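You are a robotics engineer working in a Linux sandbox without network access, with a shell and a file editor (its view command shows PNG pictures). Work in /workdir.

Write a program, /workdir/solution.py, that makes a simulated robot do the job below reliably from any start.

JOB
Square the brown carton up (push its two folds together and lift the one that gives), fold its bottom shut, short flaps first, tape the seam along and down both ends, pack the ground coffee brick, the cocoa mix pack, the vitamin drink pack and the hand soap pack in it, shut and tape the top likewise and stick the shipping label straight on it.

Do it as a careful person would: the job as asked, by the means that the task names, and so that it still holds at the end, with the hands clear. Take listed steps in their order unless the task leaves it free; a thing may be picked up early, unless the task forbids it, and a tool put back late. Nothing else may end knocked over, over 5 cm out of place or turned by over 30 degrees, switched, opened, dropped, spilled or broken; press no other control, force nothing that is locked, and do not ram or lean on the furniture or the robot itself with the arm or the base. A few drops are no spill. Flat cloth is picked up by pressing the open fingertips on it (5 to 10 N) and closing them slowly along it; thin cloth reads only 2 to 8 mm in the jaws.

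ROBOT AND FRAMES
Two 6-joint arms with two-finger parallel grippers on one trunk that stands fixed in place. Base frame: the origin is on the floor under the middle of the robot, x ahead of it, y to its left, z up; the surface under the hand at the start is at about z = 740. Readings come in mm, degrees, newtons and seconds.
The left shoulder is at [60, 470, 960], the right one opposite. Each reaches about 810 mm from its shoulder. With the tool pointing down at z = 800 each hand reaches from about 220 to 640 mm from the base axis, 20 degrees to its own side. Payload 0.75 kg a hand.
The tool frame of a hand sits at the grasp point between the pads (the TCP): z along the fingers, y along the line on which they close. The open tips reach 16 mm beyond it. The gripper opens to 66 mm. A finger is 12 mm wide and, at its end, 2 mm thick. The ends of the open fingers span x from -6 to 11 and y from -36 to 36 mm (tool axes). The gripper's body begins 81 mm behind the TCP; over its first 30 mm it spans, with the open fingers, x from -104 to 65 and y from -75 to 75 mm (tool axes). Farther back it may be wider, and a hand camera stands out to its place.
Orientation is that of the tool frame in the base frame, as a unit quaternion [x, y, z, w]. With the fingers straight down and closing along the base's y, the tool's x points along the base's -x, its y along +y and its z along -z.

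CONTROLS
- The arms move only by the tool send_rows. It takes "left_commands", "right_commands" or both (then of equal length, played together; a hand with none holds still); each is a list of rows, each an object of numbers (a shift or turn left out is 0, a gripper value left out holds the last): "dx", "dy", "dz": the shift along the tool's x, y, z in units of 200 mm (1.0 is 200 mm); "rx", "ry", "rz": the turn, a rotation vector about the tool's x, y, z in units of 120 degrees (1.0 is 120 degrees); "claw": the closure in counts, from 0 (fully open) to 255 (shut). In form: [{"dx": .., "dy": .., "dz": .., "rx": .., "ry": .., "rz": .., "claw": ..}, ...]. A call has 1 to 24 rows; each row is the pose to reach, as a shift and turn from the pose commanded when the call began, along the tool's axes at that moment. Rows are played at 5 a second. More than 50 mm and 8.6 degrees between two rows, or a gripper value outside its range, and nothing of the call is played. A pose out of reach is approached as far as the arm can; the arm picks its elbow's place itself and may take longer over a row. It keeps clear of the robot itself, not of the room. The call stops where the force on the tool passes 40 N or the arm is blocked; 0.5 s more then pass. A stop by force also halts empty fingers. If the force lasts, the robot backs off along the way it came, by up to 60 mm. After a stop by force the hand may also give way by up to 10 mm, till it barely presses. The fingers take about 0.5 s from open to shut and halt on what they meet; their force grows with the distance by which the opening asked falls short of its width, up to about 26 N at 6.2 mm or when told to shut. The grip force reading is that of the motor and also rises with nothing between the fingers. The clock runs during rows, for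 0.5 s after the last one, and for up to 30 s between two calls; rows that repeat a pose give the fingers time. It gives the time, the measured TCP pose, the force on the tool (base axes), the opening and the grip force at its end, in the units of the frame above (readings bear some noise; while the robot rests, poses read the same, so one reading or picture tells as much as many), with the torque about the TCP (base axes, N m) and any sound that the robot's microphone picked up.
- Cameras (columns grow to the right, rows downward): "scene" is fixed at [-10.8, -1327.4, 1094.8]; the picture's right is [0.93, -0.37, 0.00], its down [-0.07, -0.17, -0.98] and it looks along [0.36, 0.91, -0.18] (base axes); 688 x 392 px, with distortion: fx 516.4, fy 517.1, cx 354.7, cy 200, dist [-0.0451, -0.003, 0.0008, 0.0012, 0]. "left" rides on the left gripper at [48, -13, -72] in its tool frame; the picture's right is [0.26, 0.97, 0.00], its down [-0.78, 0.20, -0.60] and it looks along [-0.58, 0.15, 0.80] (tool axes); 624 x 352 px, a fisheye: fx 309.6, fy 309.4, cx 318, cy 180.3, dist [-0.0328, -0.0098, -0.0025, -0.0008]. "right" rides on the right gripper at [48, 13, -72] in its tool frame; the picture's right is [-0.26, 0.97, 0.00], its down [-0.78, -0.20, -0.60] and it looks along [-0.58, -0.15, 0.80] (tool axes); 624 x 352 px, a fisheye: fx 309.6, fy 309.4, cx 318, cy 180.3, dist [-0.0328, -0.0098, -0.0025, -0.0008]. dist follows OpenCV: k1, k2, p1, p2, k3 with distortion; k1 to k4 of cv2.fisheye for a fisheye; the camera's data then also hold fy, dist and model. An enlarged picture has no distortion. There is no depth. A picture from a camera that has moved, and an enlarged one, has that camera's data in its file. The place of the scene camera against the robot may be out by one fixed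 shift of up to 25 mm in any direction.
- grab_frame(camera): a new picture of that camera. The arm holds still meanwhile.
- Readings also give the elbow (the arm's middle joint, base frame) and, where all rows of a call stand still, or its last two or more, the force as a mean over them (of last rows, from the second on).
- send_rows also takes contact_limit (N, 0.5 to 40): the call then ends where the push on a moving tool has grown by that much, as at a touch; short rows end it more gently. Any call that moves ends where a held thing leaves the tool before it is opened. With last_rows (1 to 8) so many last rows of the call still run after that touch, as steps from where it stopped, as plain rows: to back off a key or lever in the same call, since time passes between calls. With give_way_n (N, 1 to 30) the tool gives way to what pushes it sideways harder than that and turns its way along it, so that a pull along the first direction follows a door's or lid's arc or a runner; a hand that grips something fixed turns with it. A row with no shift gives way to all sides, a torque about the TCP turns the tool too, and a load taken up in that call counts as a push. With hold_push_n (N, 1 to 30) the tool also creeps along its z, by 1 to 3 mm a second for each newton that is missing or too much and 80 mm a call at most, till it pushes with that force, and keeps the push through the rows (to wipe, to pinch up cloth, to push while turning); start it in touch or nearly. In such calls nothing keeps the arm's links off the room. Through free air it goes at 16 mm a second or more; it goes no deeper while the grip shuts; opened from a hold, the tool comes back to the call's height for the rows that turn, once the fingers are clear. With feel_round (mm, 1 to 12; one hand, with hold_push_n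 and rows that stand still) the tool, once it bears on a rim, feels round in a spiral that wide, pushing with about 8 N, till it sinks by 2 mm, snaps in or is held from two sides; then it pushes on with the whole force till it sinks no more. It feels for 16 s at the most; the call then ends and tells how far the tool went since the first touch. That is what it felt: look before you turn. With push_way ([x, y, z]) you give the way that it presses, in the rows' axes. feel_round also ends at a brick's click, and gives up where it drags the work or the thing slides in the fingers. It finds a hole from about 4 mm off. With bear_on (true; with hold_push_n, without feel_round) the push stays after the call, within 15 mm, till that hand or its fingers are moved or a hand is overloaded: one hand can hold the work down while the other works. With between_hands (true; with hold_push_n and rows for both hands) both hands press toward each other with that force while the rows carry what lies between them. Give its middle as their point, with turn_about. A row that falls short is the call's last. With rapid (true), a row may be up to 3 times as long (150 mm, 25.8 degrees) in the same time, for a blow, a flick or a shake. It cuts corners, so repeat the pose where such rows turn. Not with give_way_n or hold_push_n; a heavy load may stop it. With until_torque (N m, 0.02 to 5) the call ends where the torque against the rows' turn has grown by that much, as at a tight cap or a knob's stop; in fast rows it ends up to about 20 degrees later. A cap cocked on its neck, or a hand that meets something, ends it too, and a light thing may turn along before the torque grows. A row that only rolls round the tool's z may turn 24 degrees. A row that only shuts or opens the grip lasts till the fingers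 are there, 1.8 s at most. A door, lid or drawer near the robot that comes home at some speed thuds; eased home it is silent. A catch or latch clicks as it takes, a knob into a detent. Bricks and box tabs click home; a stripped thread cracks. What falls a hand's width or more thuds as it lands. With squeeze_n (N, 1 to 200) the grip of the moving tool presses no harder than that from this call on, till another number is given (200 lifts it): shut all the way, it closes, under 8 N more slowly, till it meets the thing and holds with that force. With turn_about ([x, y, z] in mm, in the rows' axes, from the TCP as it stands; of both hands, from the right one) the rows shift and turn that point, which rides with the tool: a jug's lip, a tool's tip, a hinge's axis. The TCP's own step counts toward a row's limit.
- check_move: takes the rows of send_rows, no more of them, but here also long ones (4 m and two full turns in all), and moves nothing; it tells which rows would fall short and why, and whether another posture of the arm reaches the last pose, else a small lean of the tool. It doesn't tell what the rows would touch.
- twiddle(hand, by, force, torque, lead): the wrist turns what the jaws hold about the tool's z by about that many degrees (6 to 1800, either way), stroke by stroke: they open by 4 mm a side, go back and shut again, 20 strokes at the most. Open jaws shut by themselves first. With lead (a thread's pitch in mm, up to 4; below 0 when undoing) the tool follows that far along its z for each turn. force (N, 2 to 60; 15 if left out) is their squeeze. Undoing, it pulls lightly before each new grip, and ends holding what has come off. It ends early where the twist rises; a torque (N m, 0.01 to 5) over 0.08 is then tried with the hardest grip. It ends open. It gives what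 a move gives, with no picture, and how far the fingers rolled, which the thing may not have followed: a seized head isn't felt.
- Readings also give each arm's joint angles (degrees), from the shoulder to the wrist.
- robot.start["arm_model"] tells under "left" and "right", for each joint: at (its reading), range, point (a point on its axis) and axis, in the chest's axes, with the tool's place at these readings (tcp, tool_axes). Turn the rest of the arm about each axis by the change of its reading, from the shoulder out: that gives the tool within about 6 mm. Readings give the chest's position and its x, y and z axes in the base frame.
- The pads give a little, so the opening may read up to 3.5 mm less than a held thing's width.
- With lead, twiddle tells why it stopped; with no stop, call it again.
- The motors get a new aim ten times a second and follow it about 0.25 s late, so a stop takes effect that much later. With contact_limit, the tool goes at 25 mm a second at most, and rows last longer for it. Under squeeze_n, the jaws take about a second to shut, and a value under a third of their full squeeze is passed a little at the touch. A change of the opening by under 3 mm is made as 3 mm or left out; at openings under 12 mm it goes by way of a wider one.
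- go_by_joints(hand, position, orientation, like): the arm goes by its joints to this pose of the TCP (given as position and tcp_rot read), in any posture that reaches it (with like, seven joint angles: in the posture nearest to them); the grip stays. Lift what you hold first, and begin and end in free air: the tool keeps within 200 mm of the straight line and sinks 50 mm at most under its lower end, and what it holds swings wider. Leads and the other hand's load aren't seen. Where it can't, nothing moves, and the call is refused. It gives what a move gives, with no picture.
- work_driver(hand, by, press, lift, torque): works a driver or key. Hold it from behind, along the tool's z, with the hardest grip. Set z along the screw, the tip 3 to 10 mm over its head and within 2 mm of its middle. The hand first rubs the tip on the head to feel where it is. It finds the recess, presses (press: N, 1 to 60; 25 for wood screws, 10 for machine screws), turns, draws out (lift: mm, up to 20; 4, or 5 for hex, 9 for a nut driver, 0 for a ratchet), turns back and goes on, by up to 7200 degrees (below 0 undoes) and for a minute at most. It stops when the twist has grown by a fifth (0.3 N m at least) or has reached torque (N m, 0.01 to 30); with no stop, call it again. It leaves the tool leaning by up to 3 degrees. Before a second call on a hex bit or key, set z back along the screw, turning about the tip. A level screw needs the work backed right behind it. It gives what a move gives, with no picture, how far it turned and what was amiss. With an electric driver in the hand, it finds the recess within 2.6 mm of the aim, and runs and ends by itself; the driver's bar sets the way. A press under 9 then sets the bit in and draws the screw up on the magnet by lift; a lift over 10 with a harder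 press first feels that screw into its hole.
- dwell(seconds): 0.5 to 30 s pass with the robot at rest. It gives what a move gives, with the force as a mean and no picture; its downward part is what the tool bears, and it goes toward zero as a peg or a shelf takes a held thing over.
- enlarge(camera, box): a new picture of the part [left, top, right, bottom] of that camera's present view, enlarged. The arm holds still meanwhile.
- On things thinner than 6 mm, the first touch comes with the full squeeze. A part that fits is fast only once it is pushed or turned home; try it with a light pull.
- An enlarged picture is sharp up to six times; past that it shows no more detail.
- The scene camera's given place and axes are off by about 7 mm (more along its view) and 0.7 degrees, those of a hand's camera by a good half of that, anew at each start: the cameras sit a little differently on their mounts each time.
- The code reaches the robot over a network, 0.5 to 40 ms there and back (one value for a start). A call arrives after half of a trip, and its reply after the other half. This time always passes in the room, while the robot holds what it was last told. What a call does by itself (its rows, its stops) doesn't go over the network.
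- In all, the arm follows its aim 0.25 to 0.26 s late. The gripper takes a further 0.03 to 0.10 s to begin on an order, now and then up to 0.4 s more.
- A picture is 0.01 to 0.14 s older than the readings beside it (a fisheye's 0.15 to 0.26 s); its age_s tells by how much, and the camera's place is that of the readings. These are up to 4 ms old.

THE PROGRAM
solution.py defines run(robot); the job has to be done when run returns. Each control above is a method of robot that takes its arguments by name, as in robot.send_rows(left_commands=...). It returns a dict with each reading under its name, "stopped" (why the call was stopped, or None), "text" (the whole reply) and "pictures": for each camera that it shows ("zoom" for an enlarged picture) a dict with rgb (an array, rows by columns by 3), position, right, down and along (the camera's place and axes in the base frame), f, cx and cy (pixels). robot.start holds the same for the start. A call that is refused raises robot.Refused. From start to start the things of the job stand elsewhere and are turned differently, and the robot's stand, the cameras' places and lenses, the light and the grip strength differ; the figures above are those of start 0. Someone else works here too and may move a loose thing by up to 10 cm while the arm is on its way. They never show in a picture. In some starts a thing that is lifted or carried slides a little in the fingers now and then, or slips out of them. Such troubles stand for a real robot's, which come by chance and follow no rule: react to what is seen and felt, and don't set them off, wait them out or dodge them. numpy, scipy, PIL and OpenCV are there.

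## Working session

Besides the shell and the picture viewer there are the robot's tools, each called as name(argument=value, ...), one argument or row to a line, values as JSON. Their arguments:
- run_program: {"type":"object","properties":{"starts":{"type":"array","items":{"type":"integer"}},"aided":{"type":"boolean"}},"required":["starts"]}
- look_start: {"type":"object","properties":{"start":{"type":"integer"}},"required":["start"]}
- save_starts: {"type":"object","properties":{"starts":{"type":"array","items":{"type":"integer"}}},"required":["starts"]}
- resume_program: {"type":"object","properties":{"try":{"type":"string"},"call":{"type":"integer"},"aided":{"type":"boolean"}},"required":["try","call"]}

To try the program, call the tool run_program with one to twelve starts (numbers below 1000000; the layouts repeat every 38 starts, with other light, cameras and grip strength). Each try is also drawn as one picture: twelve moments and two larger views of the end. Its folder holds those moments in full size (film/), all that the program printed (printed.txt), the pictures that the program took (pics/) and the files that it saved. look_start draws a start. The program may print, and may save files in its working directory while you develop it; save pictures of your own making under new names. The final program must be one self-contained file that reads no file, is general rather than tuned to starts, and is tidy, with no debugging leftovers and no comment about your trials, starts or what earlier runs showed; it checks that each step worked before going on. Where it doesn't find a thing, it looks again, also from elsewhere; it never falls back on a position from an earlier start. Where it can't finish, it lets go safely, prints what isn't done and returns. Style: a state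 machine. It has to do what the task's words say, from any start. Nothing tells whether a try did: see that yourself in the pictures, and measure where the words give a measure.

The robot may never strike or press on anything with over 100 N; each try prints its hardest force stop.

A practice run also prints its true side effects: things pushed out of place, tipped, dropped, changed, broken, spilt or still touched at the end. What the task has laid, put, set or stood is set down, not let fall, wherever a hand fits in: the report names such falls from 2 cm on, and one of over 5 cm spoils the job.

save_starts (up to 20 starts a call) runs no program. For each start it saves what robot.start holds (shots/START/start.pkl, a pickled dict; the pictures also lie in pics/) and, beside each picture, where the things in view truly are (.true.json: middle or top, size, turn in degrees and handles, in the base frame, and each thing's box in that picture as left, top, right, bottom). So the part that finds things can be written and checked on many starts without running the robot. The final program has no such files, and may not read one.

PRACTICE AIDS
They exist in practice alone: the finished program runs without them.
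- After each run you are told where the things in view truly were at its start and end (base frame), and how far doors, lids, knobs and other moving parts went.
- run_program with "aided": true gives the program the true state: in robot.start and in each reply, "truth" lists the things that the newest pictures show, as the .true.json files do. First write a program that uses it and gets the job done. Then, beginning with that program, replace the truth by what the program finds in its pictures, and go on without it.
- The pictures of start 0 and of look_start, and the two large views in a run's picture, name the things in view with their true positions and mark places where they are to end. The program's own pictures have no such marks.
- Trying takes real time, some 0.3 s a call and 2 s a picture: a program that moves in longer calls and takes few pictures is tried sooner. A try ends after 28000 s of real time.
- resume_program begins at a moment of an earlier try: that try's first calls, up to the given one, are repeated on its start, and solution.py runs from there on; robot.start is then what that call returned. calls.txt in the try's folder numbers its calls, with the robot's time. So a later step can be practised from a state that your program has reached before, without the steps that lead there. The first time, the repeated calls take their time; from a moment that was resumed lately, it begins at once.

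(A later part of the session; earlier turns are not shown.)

```bash
cd /workdir && for d in runs/08[4-9]* runs/09[0-6]*; do grep -H "! .*left the tool" $d/out.txt | sed 's/; the comm.*//; s/runs.//; s/.out.txt: *!//; s/stopped in//; s/: the held.*//' | while read l; do n=$(echo $l | awk '{print $2}'); st=$(awk -v n=$n '/^[0-9]+ t=/{if($1<n)s=$0} END{print s}' $d/out.txt); t=$(grep "^$n " $d/calls.txt | awk '{print $2}'); th=$(grep -c "! $n heard: thud" $d/out.txt); echo "$l | $st | t=$t thud=$th"; done; done
```

```text
090_start2 204  row 6 (left hand) | 193 t=307 MAKE_ROOM | t=324.2 thud=0
090_start5 51  row 5 (left hand) | 40 t=88 MAKE_ROOM | t=105.0 thud=1
091_start1 51  row 1 (left hand) | 42 t=94 MAKE_ROOM | t=109.6 thud=0
092_start1 696  row 6 (right hand) | 693 t=1251 TAPE_SEAM | t=1255.7 thud=0
092_start5 49  row 6 (left hand) | 40 t=90 MAKE_ROOM | t=106.6 thud=1
092_start5 83  row 6 (left hand) | 72 t=140 MAKE_ROOM | t=156.7 thud=0
096_start1 84  row 5 (left hand) | 73 t=131 MAKE_ROOM | t=148.8 thud=0
096_start10 329  row 13 (right hand) | 326 t=577 PUT_GUN_BACK | t=591.6 thud=0
096_start12 65  row 6 (left hand) | 55 t=111 MAKE_ROOM | t=126.6 thud=0
096_start12 330  row 4 (right hand) | 328 t=568 PUT_GUN_BACK | t=575.5 thud=0
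096_start5 490  row 14 (right hand) | 488 t=852 PUT_GUN_BACK | t=861.4 thud=1
096_start9 1049  row 6 (right hand) | 1046 t=1861 TAPE_SEAM | t=1865.1 thud=0
```

```bash
cd /workdir; cat dev/cfg.py; wc -l src/*.py; cat src/a_*.py src/b_*.py
```

```text
STOP=('CHECK_TAPE','RECOVER'); TRACE=('PUT_GUN_BACK',); HELP=False; START=10; PICS=None; FINE=3
   284 src/a_geometry.py
   259 src/b_things.py
   332 src/c_rig.py
   381 src/d_sight.py
   178 src/e_ways.py
   202 src/f_job.py
   211 src/g_plan.py
   412 src/h_skills.py
   323 src/i_job.py
  2582 total
"""Squares a flat carton, tapes its bottom, packs it, tapes its top and labels it.

The job is a state machine (class Job, at the end). Before it come the geometry, the model of the
things, the arms' motion and the measurements that are made in the hand cameras' pictures.
Lengths are in mm, angles in degrees and forces in N; a pose is a 4 x 4 matrix in the base frame.
"""
import contextlib
import copy
import itertools
import math
from collections import Counter, namedtuple
from enum import Enum, auto

import cv2
import numpy as np
from scipy.spatial.transform import Rotation

X, Y, Z = np.eye(3)
LEFT, RIGHT = "left", "right"
SIDES = (LEFT, RIGHT)
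SIGN = {LEFT: 1, RIGHT: -1}
TABLE = 740.0


class Trouble(Exception):
    """A step did not go as planned."""


# ---------------------------------------------------------------------------------------------
# Geometry
# ---------------------------------------------------------------------------------------------

def vec(*values):
    return np.array(values, float)


def norm(v):
    return float(np.linalg.norm(v))


def unit(v):
    return np.asarray(v, float) / norm(v)


def sincos(angle):
    return math.sin(math.radians(angle)), math.cos(math.radians(angle))


def wrap(angle, period=360):
    return (angle + period / 2) % period - period / 2


def rot(axis, angle):
    x, y, z = unit(axis)
    s, c = sincos(angle)
    k = 1 - c
    return np.array([[c + x * x * k, x * y * k - z * s, x * z * k + y * s],
                     [x * y * k + z * s, c + y * y * k, y * z * k - x * s],
                     [x * z * k - y * s, y * z * k + x * s, c + z * z * k]])


def turn_vector(R):
    return np.degrees(Rotation.from_matrix(R).as_rotvec())


def turn_matrix(v):
    return rot(v, norm(v)) if norm(v) > 1e-9 else np.eye(3)


def pose(place=(0, 0, 0), R=None):
    M = np.eye(4)
    M[:3, 3] = place
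    if R is not None:
        M[:3, :3] = R
    return M


def flat_pose(x, y, yaw, z=TABLE):
    return pose((x, y, z), rot(Z, yaw))


def yaw_of(M):
    return math.degrees(math.atan2(M[1, 0], M[0, 0]))


def inv(M):
    return pose(-M[:3, :3].T @ M[:3, 3], M[:3, :3].T)


def at(M, points):
    return np.asarray(points, float) @ M[:3, :3].T + M[:3, 3]


def shift(M, by):
    return pose(M[:3, 3] + by, M[:3, :3])


def backed(M, distance):
    """The tool pose M drawn back along the fingers."""
    return shift(M, -distance * M[:3, 2])


def about(M, point, axis, angle):
    R = rot(axis, angle)
    return pose(point + R @ (M[:3, 3] - point), R @ M[:3, :3])


def aim(z, x):
    """The orientation with this z axis whose x axis is nearest to x."""
    z = unit(z)
    x = unit(x - z * (x @ z))
    return np.column_stack([x, np.cross(z, x), z])


def leant(toward, angle, x):
    """Fingers down, with the hand's body leant toward a level direction."""
    s, c = sincos(angle)
    return aim(-s * unit(toward) - c * Z, x)


def placed(point, R, tool_point):
    """The tool pose with orientation R that puts a point of the tool at the given place."""
    return pose(point - R @ tool_point, R)


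def gap_between(A, B):
    cosine = (np.trace(A[:3, :3].T @ B[:3, :3]) - 1) / 2
    return norm(A[:3, 3] - B[:3, 3]), math.degrees(math.acos(min(1.0, max(-1.0, cosine))))


def between(A, B, shares):
    turn = turn_vector(A[:3, :3].T @ B[:3, :3])
    return [pose(A[:3, 3] + (B[:3, 3] - A[:3, 3]) * t, A[:3, :3] @ turn_matrix(turn * t)) for t in shares]


def dense(way, step=25, turn=10):
    """Poses in small steps along a way of straight lines."""
    poses = way[:1]
    for A, B in zip(way, way[1:]):
        count = max(1, math.ceil(max(np.divide(gap_between(A, B), (step, turn)))))
        poses += between(A, B, np.arange(1, count + 1) / count)
    return poses


def box(M, x, y, z):
    """A box that spans the given ranges in frame M, as (pose of its middle, half sizes)."""
    ranges = np.array([x, y, z], float)
    return M @ pose(ranges.mean(1)), np.abs(ranges[:, 1] - ranges[:, 0]) / 2


def grown(boxes, by):
    return [(M, half + by) for M, half in boxes]


def rod(a, b, radius):
    """A square bar from a to b."""
    R = aim(b - a, X if abs(unit(b - a)[0]) < 0.8 else Y)
    return box(pose(a, R), (-radius, radius), (-radius, radius), (0, norm(b - a)))


def skin(boxes, step=20):
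    """Points all over the surface of the boxes."""
    points = []
    for M, half in boxes:
        axes = [np.linspace(-1, 1, max(2, int(math.ceil(2 * h / step)) + 1)) for h in half]
        grid = np.stack(np.meshgrid(*axes), -1).reshape(-1, 3)
        points.append(at(M, grid[np.abs(grid).max(1) > 0.999] * half))
    return np.concatenate(points)


def distances(points, M, half):
    """From each point to a box, below zero inside of it."""
    d = np.abs((points - M[:3, 3]) @ M[:3, :3]) - half
    return np.sqrt((np.maximum(d, 0) ** 2).sum(-1)) + np.minimum(d.max(-1), 0)


def clearance(points, boxes, enough=100.0):
    """The least distance from the points to the boxes, up to enough."""
    middle = points.mean(0)
    radius = np.linalg.norm(points - middle, axis=1).max()
    for M, half in boxes:
        if distances(middle, M, half) - radius < enough:
            enough = min(enough, distances(points, M, half).min())
    return enough


def hidden(eye, points, boxes, slack=1.0):
    """Which points have a box between them and the eye."""
    way = points - eye
    end = 1 - slack / np.linalg.norm(way, axis=1)
    blocked = np.zeros(len(points), bool)
    for M, half in boxes:
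        start = (eye - M[:3, 3]) @ M[:3, :3]
        along = way @ M[:3, :3]
        along = np.where(np.abs(along) < 1e-9, 1e-9, along)
        a, b = (-half - start) / along, (half - start) / along
        enter, leave = np.minimum(a, b).max(1), np.maximum(a, b).min(1)
        blocked |= (enter < leave) & (leave > 0) & (enter < end)
    return blocked


# ---------------------------------------------------------------------------------------------
# Kinematics
# ---------------------------------------------------------------------------------------------

SHOULDER = {LEFT: vec(60, 470, 960), RIGHT: vec(60, -470, 960)}
UPPER_ARM, FOREARM, WRIST_TO_TCP = vec(60, 0, 300), 300.0, 200.0
JOINT_RANGE = np.array([[-175, 175], [-104, 70], [2, 178], [-175, 175], [-105, 126], [-175, 175]], float)
TOOL_AXES = np.array([[0, 0, 1], [0, 1, 0], [-1, 0, 0]], float)
TIP = vec(2.5, 0, 16)
OPEN, SHUT, FULL_SQUEEZE = 66.0, 0.0, 200


def links(side, q):
    """The tool's pose, and a point on each joint's axis with that axis."""
    s = -SIGN[side]
    R0 = rot(Z, s * q[0])
    elbow = SHOULDER[side] + R0 @ rot(Y, q[1]) @ UPPER_ARM
    R2 = R0 @ rot(Y, q[1] + q[2] - 90)
    wrist = elbow + FOREARM * R2[:, 0]
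    R3 = R2 @ rot(X, s * q[3])
    R5 = R3 @ rot(Y, q[4]) @ rot(X, s * q[5])
    points = np.array([SHOULDER[side], SHOULDER[side], elbow, wrist, wrist, wrist])
    axes = np.array([s * Z, R0[:, 1], R0[:, 1], s * R2[:, 0], R3[:, 1], s * R5[:, 0]])
    return pose(wrist + WRIST_TO_TCP * R5[:, 0], R5 @ TOOL_AXES), points, axes


def forward(side, q):
    return links(side, q)[0]


def jacobian(side, q):
    """The tool's shift (mm) and turn (rad) for one rad at each joint."""
    tool, points, axes = links(side, q)
    return np.vstack([np.cross(axes, tool[:3, 3] - points).T, axes.T])


def inverse(side, M):
    """The two sets of joint angles for a tool pose; none if it is out of reach."""
    s = -SIGN[side]
    w = M[:3, 3] - WRIST_TO_TCP * M[:3, 2] - SHOULDER[side]
    upper, d = norm(UPPER_ARM), norm(w)
    if not 30 < d < upper + FOREARM - 0.1:
        return []
    bend = math.degrees(math.atan2(UPPER_ARM[0], UPPER_ARM[2]))
    q0 = math.degrees(math.atan2(w[1], w[0]))
    q1 = 90 - bend - math.degrees(math.asin(w[2] / d) + math.acos((upper**2 + d**2 - FOREARM**2) / (2 * upper * d)))
    q2 = 180 + bend - math.degrees(math.acos((upper**2 + FOREARM**2 - d**2) / (2 * upper * FOREARM)))
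    R = (rot(Z, q0) @ rot(Y, q1 + q2 - 90)).T @ M[:3, :3] @ TOOL_AXES.T
    q3 = math.degrees(math.atan2(R[1, 0], -R[2, 0]))
    q4 = math.degrees(math.acos(min(1.0, max(-1.0, R[0, 0]))))
    q5 = math.degrees(math.atan2(R[0, 1], R[0, 2]))
    return [vec(s * q0, q1, q2, s * q3, q4, s * q5), vec(s * q0, q1, q2, s * wrap(q3 + 180), -q4, s * wrap(q5 + 180))]


def joint_margin(q):
    """By about how many degrees the joints stay within their ranges, and the wrist in front of the shoulder."""
    ahead = (rot(Y, q[1]) @ UPPER_ARM)[0] + FOREARM * sincos(q[1] + q[2])[0]
    return min(np.minimum(q - JOINT_RANGE[:, 0], JOINT_RANGE[:, 1] - q).min(), (ahead - 60) / 4)


def reach(side, M):
    """How far the wrist is from the shoulder."""
    return norm(M[:3, 3] - WRIST_TO_TCP * M[:3, 2] - SHOULDER[side])


def nominal_mount(side):
    s = SIGN[side]
    return pose((48, -13 * s, -72), aim(vec(-0.58, 0.15 * s, 0.8), vec(0.26 * s, 0.97, 0)))


def finger_boxes(M, opening, spare=0.0):
    sections = (((16, 0), (-6, 11), 7), ((0, -20), (-12, 15), 15), ((-20, -40), (-17, 20), 28),
                ((-40, -81), (-22, 24), 35))
    return [box(M, (x[0] - spare, x[1] + spare), (s * (opening / 2 - spare), s * (opening / 2 + thick + spare)),
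                (z[0] + spare, z[1])) for s in (-1, 1) for z, x, thick in sections]


def hand_boxes(M, opening):
    return finger_boxes(M, opening) + [
        box(M, (-30, 30), (-75, 75), (-81, -108)),      # rail
        box(M, (-104, -30), (-23, 23), (-81, -138)),    # housing
        box(M, (30, 65), (-26, 26), (-62, -111)),       # camera
        box(M, (-38, 38), (-38, 38), (-108, -225))]     # wrist


# ---------------------------------------------------------------------------------------------
# The things
# ---------------------------------------------------------------------------------------------

# A part is a box. Its kind tells which outline a picture shows of it: "solid" (its silhouette),
# "sheet" (its broad face), "disc" (the circle on its top) or None; its tint names its colour.
Part = namedtuple("Part", "place half kind tint")


def part(M, x, y, z, kind=None, tint=None):
    return Part(*box(M, x, y, z), kind, tint)


def span(size):
    return -size / 2, size / 2


class Thing:
    """Something whose place is measured. Its first three values are x, y and yaw."""

    name = tint = top = None
    period = 360
    weight, centre = 0.0, vec(0, 0, 0)
    grasp = (-1, 8)     # between what the jaws read while they hold it

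    def __init__(self, *values):
        self.values = vec(*values)
        self.sure = False   # whether it lies where its values say

    def frame(self, values=None):
        return flat_pose(*(self.values if values is None else values)[:3])

    def parts(self, values):
        raise NotImplementedError

    def boxes(self, values=None):
        return [(p.place, p.half) for p in self.parts(self.values if values is None else values)]

    def landmarks(self):
        return skin([(p.place, p.half) for p in self.parts(self.values) if p.kind], 500)

    def middle(self):
        corners = skin(self.boxes(), 500)
        return (corners.min(0) + corners.max(0)) / 2

    def doubt(self):
        """How far each value may be from where it is expected."""
        return vec(40, 40, 20)

    def reversed(self):
        return self.changed(np.r_[self.values[:2], wrap(self.values[2] + 180)])

    def changed(self, values):
        twin = copy.copy(self)
        twin.values = np.array(values, float)
        return twin


class Pack(Thing):
    period, hand, squeeze = 180, LEFT, 12

    def __init__(self, name, tint, size, quarter):
        super().__init__(0, 0, 0)
        self.name, self.tint, self.size, self.quarter = name, tint, size, quarter
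        self.grasp, self.opening = (size[1] - 6, size[1] + 3), min(OPEN, size[1] + 14)
        self.floor, self.moves = TABLE, 0

    def packed(self):
        return self.floor > TABLE

    @property
    def top(self):
        return self.floor + self.size[2]

    def frame(self, values=None):
        return flat_pose(*(self.values if values is None else values), self.floor)

    def parts(self, values):
        return [part(self.frame(values), span(self.size[0]), span(self.size[1]), (0, self.size[2]), "solid", self.tint)]


class Label(Thing):
    """The shipping label. Its frame is in its middle, with x away from the end by which it is taken."""

    name, tint = "shipping label", "white"
    LENGTH, WIDTH = 114, 76

    def __init__(self, M, droop=(0, 0)):
        super().__init__(*M[:2, 3], yaw_of(M))
        self.top, self.droop = M[2, 3], droop

    def frame(self, values=None):
        return flat_pose(*(self.values if values is None else values), self.top)

    def parts(self, values):
        """Its three thirds; from the jaws, the second and the last hang down."""
        M, third, parts = self.frame(values) @ pose(-self.LENGTH / 2 * X), self.LENGTH / 3, []
        for bend in (*self.droop, 0):
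            parts.append(part(M, (0, third), span(self.WIDTH), span(0.5), "sheet", self.tint))
            M = M @ pose(third * X, rot(Y, bend))
        return parts


class Feeder(Thing):
    """The label feeder. Its frame is under the label's middle, with x from the free end into the feeder."""

    name, tint, top, period = "label feeder", "white", TABLE + 75.5, 180

    def __init__(self):
        super().__init__(0, 0, 0)
        self.has_label = True

    def label_place(self):
        return self.frame() @ pose(75.2 * Z)

    def parts(self, values):
        M = self.frame(values)
        label = part(M, span(Label.LENGTH), span(Label.WIDTH), (75, 75.5), "sheet", self.tint)
        return [part(M, (-33, 85), span(120), (0, 74))] + [label] * self.has_label


class Gun(Thing):
    """The tape gun. Its frame is in the roller's middle, with x from the handle toward the roller."""

    name, tint, top = "tape gun", "red", TABLE + 52
    hand, squeeze, grasp, opening = RIGHT, FULL_SQUEEZE, (16, 25), 42
    weight, centre = 4.1, vec(-125, 48, 0)

    def __init__(self):
        super().__init__(0, 0, 0)

    def frame(self, values=None):
        return flat_pose(*(self.values if values is None else values), TABLE + 29)

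    def parts(self, values):
        M = self.frame(values)
        roll = M @ pose((-104, 60, 0))
        return [part(roll, span(76), span(76), (22, 24), "disc", self.tint),
                part(M, (-293, -165), (22.5, 44.5), span(16), "solid", self.tint),
                part(roll, span(100), span(100), (-29, 22)),
                part(M, (-50, 11), (-11, 30), span(56))]


class Carton(Thing):
    """The carton. Its values: x, y, yaw, the angle between its walls, and the inward angles of the four upper flaps.

    Lying, its frame is under the front wall's middle, with x toward the fold that gives and y toward the top
    flaps. Standing, it is under the carton's middle, with x along the seam, away from the robot.
    """

    name, tint, top, period, grasp = "carton", "card", TABLE + 10, 180, (0.8, 8)
    LENGTH, WIDTH, HEIGHT, FLAP, BOARD, FLOOR = 220, 150, 101, 76, 3.6, 7.6
    WALL, FAR, NEAR, LEFT_FLAP, RIGHT_FLAP = 3, 4, 5, 6, 7
    LONG_FLAP = {LEFT: LEFT_FLAP, RIGHT: RIGHT_FLAP}

    def __init__(self):
        super().__init__(0, 0, 0, 2, 0, 0, 0, 0)
        self.stance = "flat"    # then "tube" (lying), "upturned" (standing on its top flaps) and "upright"

    def lies(self):
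        return self.stance in ("flat", "tube")

    def shut(self):
        return min(self.values[self.LEFT_FLAP:]) >= 90

    def rim(self):
        """The height of the upper long flaps' hinges over the table."""
        return self.HEIGHT + (2.5 if self.stance == "upright" else self.FLAP)

    def mouth(self, values=None):
        """The frame in the middle between the upper long flaps' hinges, or, lying, between the bottom flaps'."""
        values = self.values if values is None else values
        if not self.lies():
            return self.frame(values) @ pose(self.rim() * Z)
        s, c = sincos(values[self.WALL])
        middle = (c * self.WIDTH / 2, -self.HEIGHT / 2, self.BOARD + s * self.WIDTH / 2)
        return self.frame(values) @ pose(middle, rot(X, 90))

    def doubt(self):
        if self.lies():
            return vec(40, 40, 20, 0 if self.stance == "flat" else 20, 0, 0, 0, 0)
        return np.r_[40, 40, 20, 6, [0] * 4 if self.shut() else [20] * 4]

    def hinges(self, values=None):
        """For each upper flap, its hinge's frame (x along it, y inward, z up) and its wall's length."""
        values = self.values if values is None else values
        s, c = sincos(values[self.WALL])
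        along, across, mouth = X * self.LENGTH / 2, vec(c, s, 0) * self.WIDTH / 2, self.mouth(values)
        sides = {self.FAR: (along - 4 * Z, across), self.NEAR: (-along - 4 * Z, -across),
                 self.LEFT_FLAP: (across, -along), self.RIGHT_FLAP: (-across, along)}
        return {flap: (mouth @ pose(middle, aim(Z, half)) @ pose(-self.BOARD / 2 * Y), 2 * norm(half))
                for flap, (middle, half) in sides.items()}

    def flap(self, flap, angle=None):
        """An upper flap's frame, at its present or at another angle: x along its hinge, z toward its edge."""
        return self.hinges()[flap][0] @ pose(R=rot(X, -(self.values[flap] if angle is None else angle)))

    def label_place(self):
        """The label's frame where it is to stick: in the middle of the left top flap."""
        return self.mouth() @ pose((0, 39, 2.3))

    def moved(self, spot, stance=None, wall=None, flaps=None):
        """The carton as it would be at another spot (x, y, yaw) or in another shape."""
        twin = self.changed(np.r_[spot, self.values[self.WALL] if wall is None else wall,
                                  self.values[self.FAR:] if flaps is None else flaps])
        twin.stance = stance or self.stance
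        return twin

    def centred(self, middle, yaw):
        """The flat carton with the middle of its outline at this place."""
        return self.moved((*(middle[:2] - rot(Z, yaw)[:2, 0] * self.WIDTH / 2), yaw))

    def reversed(self):
        """The flat carton that has the same outline, but lies the other way round."""
        return self.centred(self.middle(), wrap(self.values[2] + 180))

    def parts(self, values):
        parts, board = [], span(self.BOARD)
        for flap, (hinge, length) in self.hinges(values).items():
            height = self.HEIGHT - (0 if length > self.WIDTH + 1 else 8)
            upper = hinge @ pose(R=rot(X, -values[flap]))
            lower = hinge @ pose(-height * Z, rot(X, 90 if self.stance == "upright" else 0))
            parts += [part(hinge, span(length), board, (-height, 0), "sheet", self.tint),
                      part(upper, span(length - 6), board, (0, self.FLAP), "sheet", self.tint),
                      part(lower, span(length - 6), board, (-self.FLAP, 0), "sheet", self.tint)]
        return parts


class Held(Thing):
    """A thing in a hand. Its values are the shift and turn, in the tool's frame, by which it has slid."""

    def __init__(self, thing, arm, taken):
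        super().__init__(*np.zeros(6))
        self.thing, self.arm, self.taken, self.name, self.tint = thing, arm, taken, thing.name, thing.tint

    def in_tool(self, values=None):
        values = self.values if values is None else values
        return pose(values[:3], turn_matrix(values[3:])) @ self.taken

    def frame(self, values=None):
        return self.arm.tool() @ self.in_tool(values)

    def hand_for(self, M):
        """The tool pose that brings the thing's frame to M."""
        return M @ inv(self.in_tool())

    def parts(self, values):
        M = self.frame(values) @ inv(self.thing.frame())
        return [p._replace(place=M @ p.place) for p in self.thing.parts(self.thing.values)]

    def doubt(self):
        return vec(8, 2, 8, 3, 10, 3)

    def release(self):
        """The thing stays where it is now."""
        self.thing.values[:3] = *self.frame()[:2, 3], yaw_of(self.frame())
        self.arm.held = None
```

```bash
cd /workdir; cat src/c_*.py src/e_*.py
```

```text
# ---------------------------------------------------------------------------------------------
# The arms
# ---------------------------------------------------------------------------------------------

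STIFFNESS = vec(2.8, 4.5, 4.3, 0.9, 1.45, 0.25)     # N m for a degree
FRICTION = vec(0.17, 0.38, 0.29, 0.12, 0.22, 0.17)  # degrees by which a joint trails its command
LOADED_FRICTION = vec(0, 1.68, 0.69, 0, 0, 0)       # and how much more for each metre of the wrist's lever
SAG = np.array([[0, 1.21, 0, 0, 0, 0],              # degrees for each metre of the lever of elbow, wrist and TCP
                [0, 1.43, 1.23, 0, 0, 0],
                [0, 1.08, 0, 2.6, 1.35, 0]])
ROW_LENGTH, ROW_TURN, ROW_JOINT_TURN, ROWS_PER_CALL = 49.0, 8.5, 10.0, 24
SWEEP = vec(8, 8, 6, 3, 4, 2)                       # about how many mm the hand moves for a degree
ROOM = 24.0                                         # kept between a travelling hand and all else


class Stopped(Trouble):
    """The robot ended a move early."""


def tool_pose(side, q, errors):
    """The true tool pose; errors: six joint offsets, the shoulder's shift, the camera's shift and turn."""
    return shift(forward(side, q + errors[:6]), errors[6:9])


def camera_pose(side, q, errors):
    return tool_pose(side, q, errors) @ nominal_mount(side) @ pose(errors[9:12], turn_matrix(errors[12:15]))


class Arm:
    """What is known of one arm: its readings, its errors and what it was last told."""

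    def __init__(self, side, reply):
        self.side = side
        self.errors = np.zeros(15)
        self.trim = np.zeros(6)     # added to the joint goals so that the arm comes to rest on them
        self.drift = np.zeros(6)    # the way each joint last turned, -1 to 1
        self.forces = []            # (force, point of the tool) that the arm is to exert
        self.held = None            # what it carries
        self.opening = OPEN
        self.card = (0.22, 0.32)    # the carton's colour in this hand's camera
        self.read(reply)
        self.rest_here()

    def read(self, reply):
        side = self.side
        self.reported = pose(reply[side + "_position"], Rotation.from_quat(reply[side + "_tcp_rot"]).as_matrix())
        q = np.delete(np.array(reply[side + "_joint angles"], float), 2)
        J = np.radians(jacobian(side, q)[:3])
        miss = self.reported[:3, 3] - forward(side, q)[:3, 3]
        self.q = q + np.clip(J.T @ np.linalg.solve(J @ J.T + np.eye(3), miss), -0.1, 0.1)
        self.force = np.array(reply.get(side + "_mean force", reply[side + "_wrist_force"]), float)
        self.width = reply[side + "_grip_width"]

    def rest_here(self):
        """Takes the present pose for the commanded one, as the robot does after a stop."""
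        self.commanded = self.reported
        self.goal_q = self.q.copy()
        self.aimed_q = self.goal_q + self.trim

    def tool(self, q=None):
        return tool_pose(self.side, self.q if q is None else q, self.errors)

    def goal(self):
        return self.tool(self.goal_q)

    def lag(self):
        return self.tool()[:3, 3] - self.goal()[:3, 3]

    def astray(self):
        return np.abs(self.q - self.goal_q).max() > 45 or np.greater(gap_between(self.tool(), self.goal()), (90, 25)).any()

    def exert(self, force=None, point=(0, 0, 0)):
        self.forces = [] if force is None else [(force, point)]

    def grasps(self, thing):
        return thing.grasp[0] < self.width < thing.grasp[1]

    def postures(self, M):
        return [q - self.errors[:6] for q in inverse(self.side, shift(M, -self.errors[6:9]))]

    def follow(self, poses, q):
        """The joint angles for a row of poses, each as near as can be to those before."""
        track = []
        for M in poses:
            options = [q + wrap(option - q) for option in self.postures(M)]
            if not options:
                raise Trouble(f"the {self.side} arm cannot reach {M[:3, 3].round()}")
            q = min(options, key=lambda option: np.abs(option - q).sum())
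            if joint_margin(q) < 2:
                raise Trouble(f"the {self.side} arm meets a joint's limit at {M[:3, 3].round()}")
            track.append(q)
        return track

    def command(self, q):
        """The pose to command so that the soft joints come to q and exert the wanted forces."""
        aimed = q + self.trim
        self.drift = np.clip(self.drift + (aimed - self.aimed_q) / 0.12, -1, 1)
        self.goal_q, self.aimed_q = q, aimed
        M, joints, axes = links(self.side, q + self.errors[:6])

        def torques(force, place):
            return (np.cross(place - joints, force) * axes).sum(1) / 1000

        levers = np.array([torques(Z, place) for place in (joints[2], joints[3], M[:3, 3])])
        loads = [(held.thing.weight * Z, at(held.in_tool(), held.thing.centre)) for held in [self.held] if held]
        bends = (SAG * levers).sum(0) + sum(torques(force, at(M, point)) / STIFFNESS for force, point in self.forces + loads)
        return forward(self.side, aimed + bends + self.drift * (FRICTION + LOADED_FRICTION * np.abs(levers[1])))

    def posture_for(self, way):
        """The best joint angles to begin a way with, and how awkward the way is; None if it cannot be gone."""
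        poses, options = dense(way), []
        for q in self.postures(way[0]):
            try:
                track = np.array([q] + self.follow(poses, q))
            except Trouble:
                continue
            strains = (15 - min(joint_margin(q) for q in track), np.abs(np.diff(track, axis=0)).max() - 20,
                       max(reach(self.side, M) for M in poses) - 550, 16 - np.abs(track[:, 4]).min())
            options.append((np.abs(q - self.goal_q).sum() / 4 + np.maximum(strains, 0) @ (10, 3, 2, 6), q))
        return min(options, key=lambda option: option[0], default=None)

    def body(self, opening=None):
        """The boxes of the hand and of what it carries, in the tool's frame."""
        carried = [(inv(self.tool()) @ place, half) for place, half in self.held.boxes()] if self.held else []
        return hand_boxes(np.eye(4), self.opening if opening is None else opening) + carried

    def forearm(self, q):
        return links(self.side, q + self.errors[:6])[1][2:4] + self.errors[6:9]

    def own_boxes(self):
        return hand_boxes(self.tool(), self.opening) + [rod(*self.forearm(self.q), 38)]

    def boxes(self):
        return self.own_boxes() + (self.held.boxes() if self.held else [])

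    def route(self, goal, obstacles, opening=None):
        """Postures that lead to the goal with room to spare; only near its ends may a route pass closer."""
        start, points = self.goal_q, skin(self.body(opening) + self.body(), 25)

        def room(q):
            forearm = np.linspace(*self.forearm(q), 8)
            return min(clearance(at(self.tool(q), points), obstacles, 40), clearance(forearm, obstacles, 80) - 40)

        def raised(q, height):
            options = self.postures(shift(self.tool(q), height * Z))
            return min(options, key=lambda option: np.abs(option - q).sum(), default=q - height / 8 * np.eye(6)[1])

        def shortfall(corners, bearable):
            track = np.concatenate([np.linspace(a, b, 2 + int(np.abs(b - a) @ SWEEP / 30))
                                    for a, b in zip(corners, corners[1:])])
            worst = 0
            for q in track[rng.permutation(len(track))]:
                wanted = min([ROOM] + [gap - 3 + np.abs(q - end) @ SWEEP / 8 for end, gap in ends])
                worst = max(worst, wanted - room(q) if joint_margin(q) > 2 else 1e3)
                if worst >= bearable:
                    break
            return worst

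        rng, ends = np.random.default_rng(1), [(q, room(q)) for q in (start, goal)]
        routes = [[]] + [[raised(start, a), raised(goal, b)] for a in (0, 60, 140, 240) for b in (0, 60, 140, 240)]
        for _ in range(60):
            via = start + (goal - start) * rng.random(6) + rng.normal((0, -20, -5, 0, 0, 0), (18, 15, 20, 25, 25, 25))
            routes.append([raised(start, rng.uniform(0, 150)), via, raised(goal, rng.uniform(0, 150))])
        routes.sort(key=lambda vias: (np.abs(np.diff([start] + vias + [goal], axis=0)) @ SWEEP).sum())
        best, least = None, ROOM / 2
        for vias in routes:
            missing = shortfall([start] + vias + [goal], least)
            if missing < least:
                best, least = vias + [goal], missing
            if least == 0:
                break
        if best is None:
            raise Trouble(f"the {self.side} arm has no free way to {self.tool(goal)[:3, 3].round()}")
        return best


def other(side):
    return RIGHT if side == LEFT else LEFT


def listed(poses):
    return poses if isinstance(poses, list) else [poses]


class Rig:
    """Moves the two arms in true base coordinates."""

    def __init__(self, robot):
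        self.robot = robot
        self.arms = {side: Arm(side, robot.start) for side in SIDES}
        self.heard = []

    def __getitem__(self, side):
        return self.arms[side]

    def call(self, name, **arguments):
        try:
            reply = getattr(self.robot, name)(**arguments)
        except self.robot.Refused as refusal:
            raise Trouble(f"{name} was refused: {refusal}") from refusal
        if "left_position" in reply:
            for arm in self.arms.values():
                arm.read(reply)
        self.heard += [line for line in reply["text"].split("\n") if line.startswith("heard")]
        return reply

    def wake(self, side):
        """A short move by joints, after which the commanded pose is known."""
        arm = self[side]
        M = shift(arm.reported, 10 * Z)
        arm.trim[:] = 0
        arm.rest_here()
        self.call("go_by_joints", hand=side, position=M[:3, 3].tolist(), like=np.insert(arm.q, 2, 0).tolist(),
                  orientation=Rotation.from_matrix(M[:3, :3]).as_quat().tolist())
        arm.rest_here()
        arm.commanded = M

    def play(self, tracks, openings=None, **options):
        """Plays joint goals, one a row. An opening is one value or a list with one for each row."""
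        count = max(len(track) for track in tracks.values())
        steps = {side: [] for side in tracks}
        last = {side: self[side].commanded for side in tracks}
        row, short = 0, False
        while row < count or short:
            short = False
            for side, track in tracks.items():
                M = self[side].command(track[min(row, len(track) - 1)])
                length, turn = gap_between(last[side], M)
                excess = max(length / ROW_LENGTH, turn / ROW_TURN)
                if excess > 1:
                    M, short = between(last[side], M, [1 / excess])[0], True
                wanted = listed((openings or {}).get(side, [None]))
                steps[side].append((M, wanted[min(row, len(wanted) - 1)]))
                last[side] = M
            row += 1
        for first in range(0, row, ROWS_PER_CALL):
            self.send({side: steps[side][first:first + ROWS_PER_CALL] for side in tracks}, options)
        for side in tracks:
            if self[side].astray():
                self.wake(side)
                raise Stopped(f"the {side} arm is not where it was sent")

    def send(self, steps, options):
        commands = {}
        for side, poses in steps.items():
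            arm, rows = self[side], []
            for M, opening in poses:
                D = inv(arm.commanded) @ M
                row = dict(zip(("dx", "dy", "dz", "rx", "ry", "rz"),
                               np.r_[D[:3, 3] / 200, turn_vector(D[:3, :3]) / 120].tolist()))
                if opening is not None:
                    arm.opening = float(np.clip(opening, SHUT, OPEN))
                    row["claw"] = 255 * (1 - arm.opening / OPEN)
                rows.append(row)
            commands[side + "_commands"] = rows
        reply = self.call("send_rows", **commands, **options)
        for side, poses in steps.items():
            self[side].commanded = poses[-1][0]
            if reply["stopped"]:
                self[side].rest_here()
        if reply["stopped"]:
            raise Stopped(reply["stopped"])

    def move(self, ways, step=30, turn=6.5, openings=None, **options):
        """Straight lines through the poses of each side, by step mm and turn degrees a row at most."""
        ways = {side: listed(way) for side, way in ways.items()}
        tracks = {side: [self[side].goal_q] for side in ways}
        for leg in range(max(len(way) for way in ways.values())):
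            ends = {side: (self[side].tool(tracks[side][-1]), way[min(leg, len(way) - 1)]) for side, way in ways.items()}
            gaps = np.array([gap_between(*pair) for pair in ends.values()])
            count = max(1, math.ceil((gaps / (step, turn)).max() - 1e-3))
            for _ in range(3):
                shares = np.arange(1, count + 1) / count
                legs = {side: self[side].follow(between(*ends[side], shares), tracks[side][-1]) for side in ways}
                fastest = max(np.abs(np.diff([tracks[side][-1]] + legs[side], axis=0)).max() for side in ways)
                if fastest < 1.5 * ROW_JOINT_TURN:
                    break
                count *= 2
            for side in ways:
                tracks[side] += legs[side]
        self.play({side: track[1:] for side, track in tracks.items()}, openings, **options)

    def swing(self, routes, step=36, openings=None):
        """Straight lines in joint space through the postures of each side."""
        fine, rows = {}, {}
        for side, route in routes.items():
            corners = [self[side].goal_q] + list(route)
            fine[side] = np.concatenate([np.linspace(a, b, 25) for a, b in zip(corners, corners[1:])])
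            tools = [self[side].tool(q) for q in fine[side]]
            costs = np.array([gap_between(A, B) for A, B in zip(tools, tools[1:])]) / (step, step / 5)
            joints = np.abs(np.diff(fine[side], axis=0)).max(1) / ROW_JOINT_TURN
            rows[side] = np.r_[0, np.cumsum(np.maximum(costs.max(1), joints) + 1e-9)]
        count = max(1, math.ceil(max(r[-1] for r in rows.values())))
        shares = np.arange(1, count + 1) / count
        self.play({side: list(np.column_stack([np.interp(shares * rows[side][-1], rows[side], joint)
                                               for joint in fine[side].T])) for side in routes}, openings)

    def travel(self, side, q, obstacles, opening=None, step=36):
        route = self[side].route(q, obstacles + self[other(side)].boxes(), opening)
        self.swing({side: route}, step, None if opening is None else {side: opening})

    def stay(self, sides, rows=1, openings=None, **options):
        self.play({side: [self[side].goal_q] * rows for side in sides}, openings, **options)

    def grip(self, side, opening, rows=2, **options):
        self.stay([side], rows, {side: opening}, **options)

    def settle(self, *sides, within=1.8, along=None):
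        """Trims the commands till the tools rest on their goals, or do so along one axis. For free hands."""
        weights = vec(1, 1, 1, 150, 150, 150)
        for _ in range(3 if along is None else 7):
            off = []
            for side in sides:
                arm = self[side]
                now, goal = arm.tool(), arm.goal()
                length, turn = gap_between(now, goal)
                miss = np.r_[-arm.lag(), np.radians(turn_vector(goal[:3, :3] @ now[:3, :3].T))]
                if along is not None:
                    length, turn, miss = abs(miss[:3] @ along), 0, np.r_[along * (miss[:3] @ along), 0, 0, 0]
                if length > within or turn > within / 1.5:
                    J = jacobian(side, arm.goal_q) * weights[:, None]
                    change = np.degrees(np.linalg.solve(J.T @ J + 30**2 * np.eye(6), J.T @ (miss * weights)))
                    arm.trim = np.clip(arm.trim + 0.8 * change, -4, 4)
                    off.append(side)
            if not off:
                return
            self.stay(off)

    def picture(self, side):
        return self.call("grab_frame", camera=side)["pictures"][side]


# ---------------------------------------------------------------------------------------------
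# The poses of the hands for each piece of work
# ---------------------------------------------------------------------------------------------

END = vec(0, 0, 16)         # the end of the shut fingers, in the tool's frame
EDGE = vec(8.5, 0, 16)      # its edge on the camera's side


def toward_shoulder(side, point):
    return unit((SHOULDER[side] - point) * (1, 1, 0))


def pack_grip(pack, flip, lean, offset):
    """A hand's pose on a pack, in the pack's frame. With a lean above zero the housing hangs low."""
    return pose(R=rot(Z, flip)) @ pose((offset, 0, pack.size[2] - 3), leant(-X, lean, X))


def top_press(side, point, lean, azimuth=0):
    """The shut fingers press on a level face, leant toward their shoulder with the camera's side down."""
    home = rot(Z, azimuth) @ toward_shoulder(side, point)
    return placed(point, leant(home, lean, home), EDGE)


def drag_ways(side, points):
    return [[top_press(side, point, lean, azimuth) for point in points]
            for lean, azimuth in ((16, 0), (32, 0), (25, 40), (25, -40))]


def turning_points(first, last):
    """Where the hands press to turn the flat carton, in its frame: the left near its rim, the right beside it."""
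    across = rot(Z, -first.values[2] - wrap(last.values[2] - first.values[2]) / 2) @ Y
    left = vec(Carton.WIDTH / 2, 0, 8) + across / (np.abs(across[:2]) / (150, 98)).max()
    return {LEFT: left, RIGHT: left - 190 * across}


def fixed_fold_stop(carton, wall, gap=0):
    """The left fingers at the fold that stays on the table; they lean out of the rising wall's way."""
    lean, height = (np.interp(wall, (45, 62, 75, 90), values) for values in ((20, 27, 35, 44), (3, 5, 14, 28)))
    along = -Carton.LENGTH / 2 - gap + np.interp(wall, (62, 90), (0, -4))
    return carton.frame() @ placed(vec(along, 0, height), leant(-X, lean, X), EDGE)


def rising_fold_push(carton, wall, gap=0):
    """The right fingers in the fold that gives; toward the end they lean over it."""
    s, c = sincos(wall)
    point = vec(Carton.LENGTH / 2 + Carton.WIDTH * c + gap, 0,
                Carton.BOARD + Carton.WIDTH * s - np.interp(wall, (2, 25), (2.3, 3)))
    return carton.frame() @ placed(point, leant(X, np.interp(wall, (35, 62, 75, 90), (19, 3, -12, -22)), -X), EDGE)


def flap_pinch(carton, flap, angle, jaws, point, R):
    """A hand's pose on a flap at an angle, with the jaws set for a flap at another; point and R are in the flap's frame."""
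    return pose(at(carton.flap(flap, angle), point), carton.flap(flap, jaws)[:3, :3] @ R)


def quarter_turn_way(carton, standing, lean, rise):
    """The right hand comes to the lying tube's upper bottom flap, lifts it by rise and stands it up.

    The tube's long side stays level, so that its weight does not twist it in the jaws.
    """
    straight, bent = (flap_pinch(carton, Carton.LEFT_FLAP, angle, -20, 54 * Z, leant(-X, lean, -X)) for angle in (0, -20))
    end = standing.flap(Carton.RIGHT_FLAP, 1) @ inv(carton.flap(Carton.LEFT_FLAP, -20)) @ bent
    grip, corners = inv(standing.frame()) @ end, at(inv(end), skin(standing.boxes(), 500))
    lying = bent @ inv(grip)
    spin, tip = wrap(standing.values[2] - yaw_of(lying)), math.degrees(math.atan2(lying[2, 1], lying[2, 2]))
    way = [shift(backed(straight, 48), 8 * Z), backed(straight, 30), straight, bent]
    for t in np.linspace(0, 1, 11):
        M = pose(bent[:3, 3] + t * (end - bent)[:3, 3], rot(Z, yaw_of(lying) + t * spin) @ rot(X, (1 - t) * tip) @ grip[:3, :3])
        way.append(shift(M, (TABLE + rise - at(M, corners)[:, 2].min()) * Z))
    return way + [end]


def long_flap_pinch(carton, side, angle=None):
    """The hand pinches its long flap. It leans outward, to leave room for the other hand."""
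    flap = Carton.LONG_FLAP[side]
    angle = carton.values[flap] if angle is None else angle
    return flap_pinch(carton, flap, angle, min(angle, -14), 58 * Z, leant(X, 20, X) if side == LEFT else leant(X, 5, -X))


def short_flap_pinch(carton, flap, angle):
    left = X if flap == Carton.FAR else -X
    return flap_pinch(carton, flap, angle, max(angle, 8), 18 * left + 67 * Z, leant(-left, 16, -left))


def short_flap_press(carton, flap, angle, lean, opening):
    """The outer finger's pad lies on a short flap."""
    left = X if flap == Carton.FAR else -X
    fingertip = END + opening / 2 * Y * (-1 if flap == Carton.FAR else 1)
    place = at(carton.flap(flap, angle), 16 * left + 52 * Z)
    return placed(place, carton.flap(flap, lean)[:3, :3] @ leant(-left, 16, -left), fingertip)


def short_flaps_hold(carton):
    """The open left hand comes down on both short flaps: a fingertip on the far one, a finger's back on the near."""
    R = rot(X, -15) @ leant(-X, 30, -Y)
    fingertip = END + 34 * Y * np.sign(R[0, 1])
    return [carton.mouth() @ placed(vec(a, 36, z), R, fingertip) for a, z in ((58, 85), (58, 45), (54, 15), (47, -2))]


def long_flap_push(carton, side, angle):
    """The shut fingers push a long flap from outside."""
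    R, along = (rot(Y, -15) @ leant(Y, 40, -Y), 45) if side == LEFT else (leant(-Y, 45, Y), 35)
    return placed(at(carton.flap(Carton.LONG_FLAP[side], angle), (along, -5, 58)), carton.mouth()[:3, :3] @ R, END)


def seam_span(carton, height):
    """The open left hand has a fingertip on each long flap."""
    return carton.mouth() @ placed(vec(-62, 0, height), rot(Z, -20) @ leant(-X, 38, -X), END)


def side_hold(carton, height):
    """The left hand presses on its long flap, out of the tape gun's way."""
    return carton.mouth() @ placed(vec(20, 52, height), leant(Y, 40, -Y), END)


GUN_GRIP = pose((-182, 34, -10), leant(-X, 30, X))
TAPE_WAY = ((135, 32, 80), (145, 5, 85), (145, -48, 85), (120, 30, 82), (0, 13, 77), (-130, 13, 66), (-125, -50, 36))


def gun_at(carton, along, height, tilt):
    """The gun's pose with its roller on the seam's line and its handle raised by tilt from the near side."""
    return carton.mouth() @ pose((along, 0, height), rot(Y, tilt) @ rot(X, 90))


def half_turn_way(carton, side):
    """An open hand's fingertips come to a long wall, roll the carton over close above the table, and leave.

    Only the pads hold by friction, so the fingers stay nearly level.
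    """
    outward, above, below = SIGN[side] * Y, 67, 112

    def clamp(roll, lift, gap=0):
        s, c = sincos(roll)
        height = 114 * s + max(below * c, -above * c) + lift
        tip = outward * (Carton.WIDTH / 2 + Carton.BOARD + gap + 1.5 * abs(c))
        axis = pose(height * Z, rot(Y, roll + (0 if side == LEFT else 20)))
        return carton.frame() @ axis @ placed(tip, leant(outward, 90 - 10 * c, Z), TIP)

    return [clamp(0, 30, 30), clamp(0, 0, 6), clamp(0, 0)] + [clamp(roll, 30) for roll in range(0, 181, 20)] + \
        [clamp(180, 2), clamp(180, 5, 15), clamp(180, 50, 45)]


def packing_way(carton, pack, grip):
    """The left hand's poses that bring a pack in over the left flap, and to its quarter of the floor.

    The hand leans toward the carton's middle, where there is room for it, and the pack with it.
    """
    end, row = pack.quarter
    turn = rot(Z, 0 if grip[0, 0] * end > 0 else 180)

    def hand(aside, height, roll):
        edge = vec(0, -row * pack.size[1] / 2, 0)
        place = vec(end * 50, aside, Carton.FLOOR + height) + edge
        return carton.frame() @ pose(place, rot(X, row * roll)) @ pose(-edge, turn) @ grip

    return [hand(20 + row * 15, 185, 6), hand(row * 18, 95, 12), hand(row * 36, 30, 18), hand(row * 38, 7, 18)]


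def label_hand(place, along, height, pitch):
    """The left fingertips on the label's end, at (along, height) in the frame of a label that lies flat."""
    return place @ placed(vec(along, 0, height), rot(Y, pitch) @ aim(X, -Y), TIP)


def peeling_way(feeder):
    """The jaws come nearly level over the label's free end, and draw it off upward."""
    return [label_hand(feeder.label_place(), *stage)
            for stage in ((-85, 14, 15), (-67, 6, 15), (-40, 0, 15), (-43, 14, 20), (-55, 50, 24), (-65, 115, 24))]


def sticking_way(place):
    """The label's hanging end touches first, and the rest of it is laid down toward the hand."""
    return [label_hand(place, along, height, 24) for along, height in ((-12, 90), (-14, 58), (-24, 38), (-33, 20), (-39, 5))]


def label_press(place, along, across):
    return top_press(RIGHT, at(place, (along, across, 0)), 14, 25)
```

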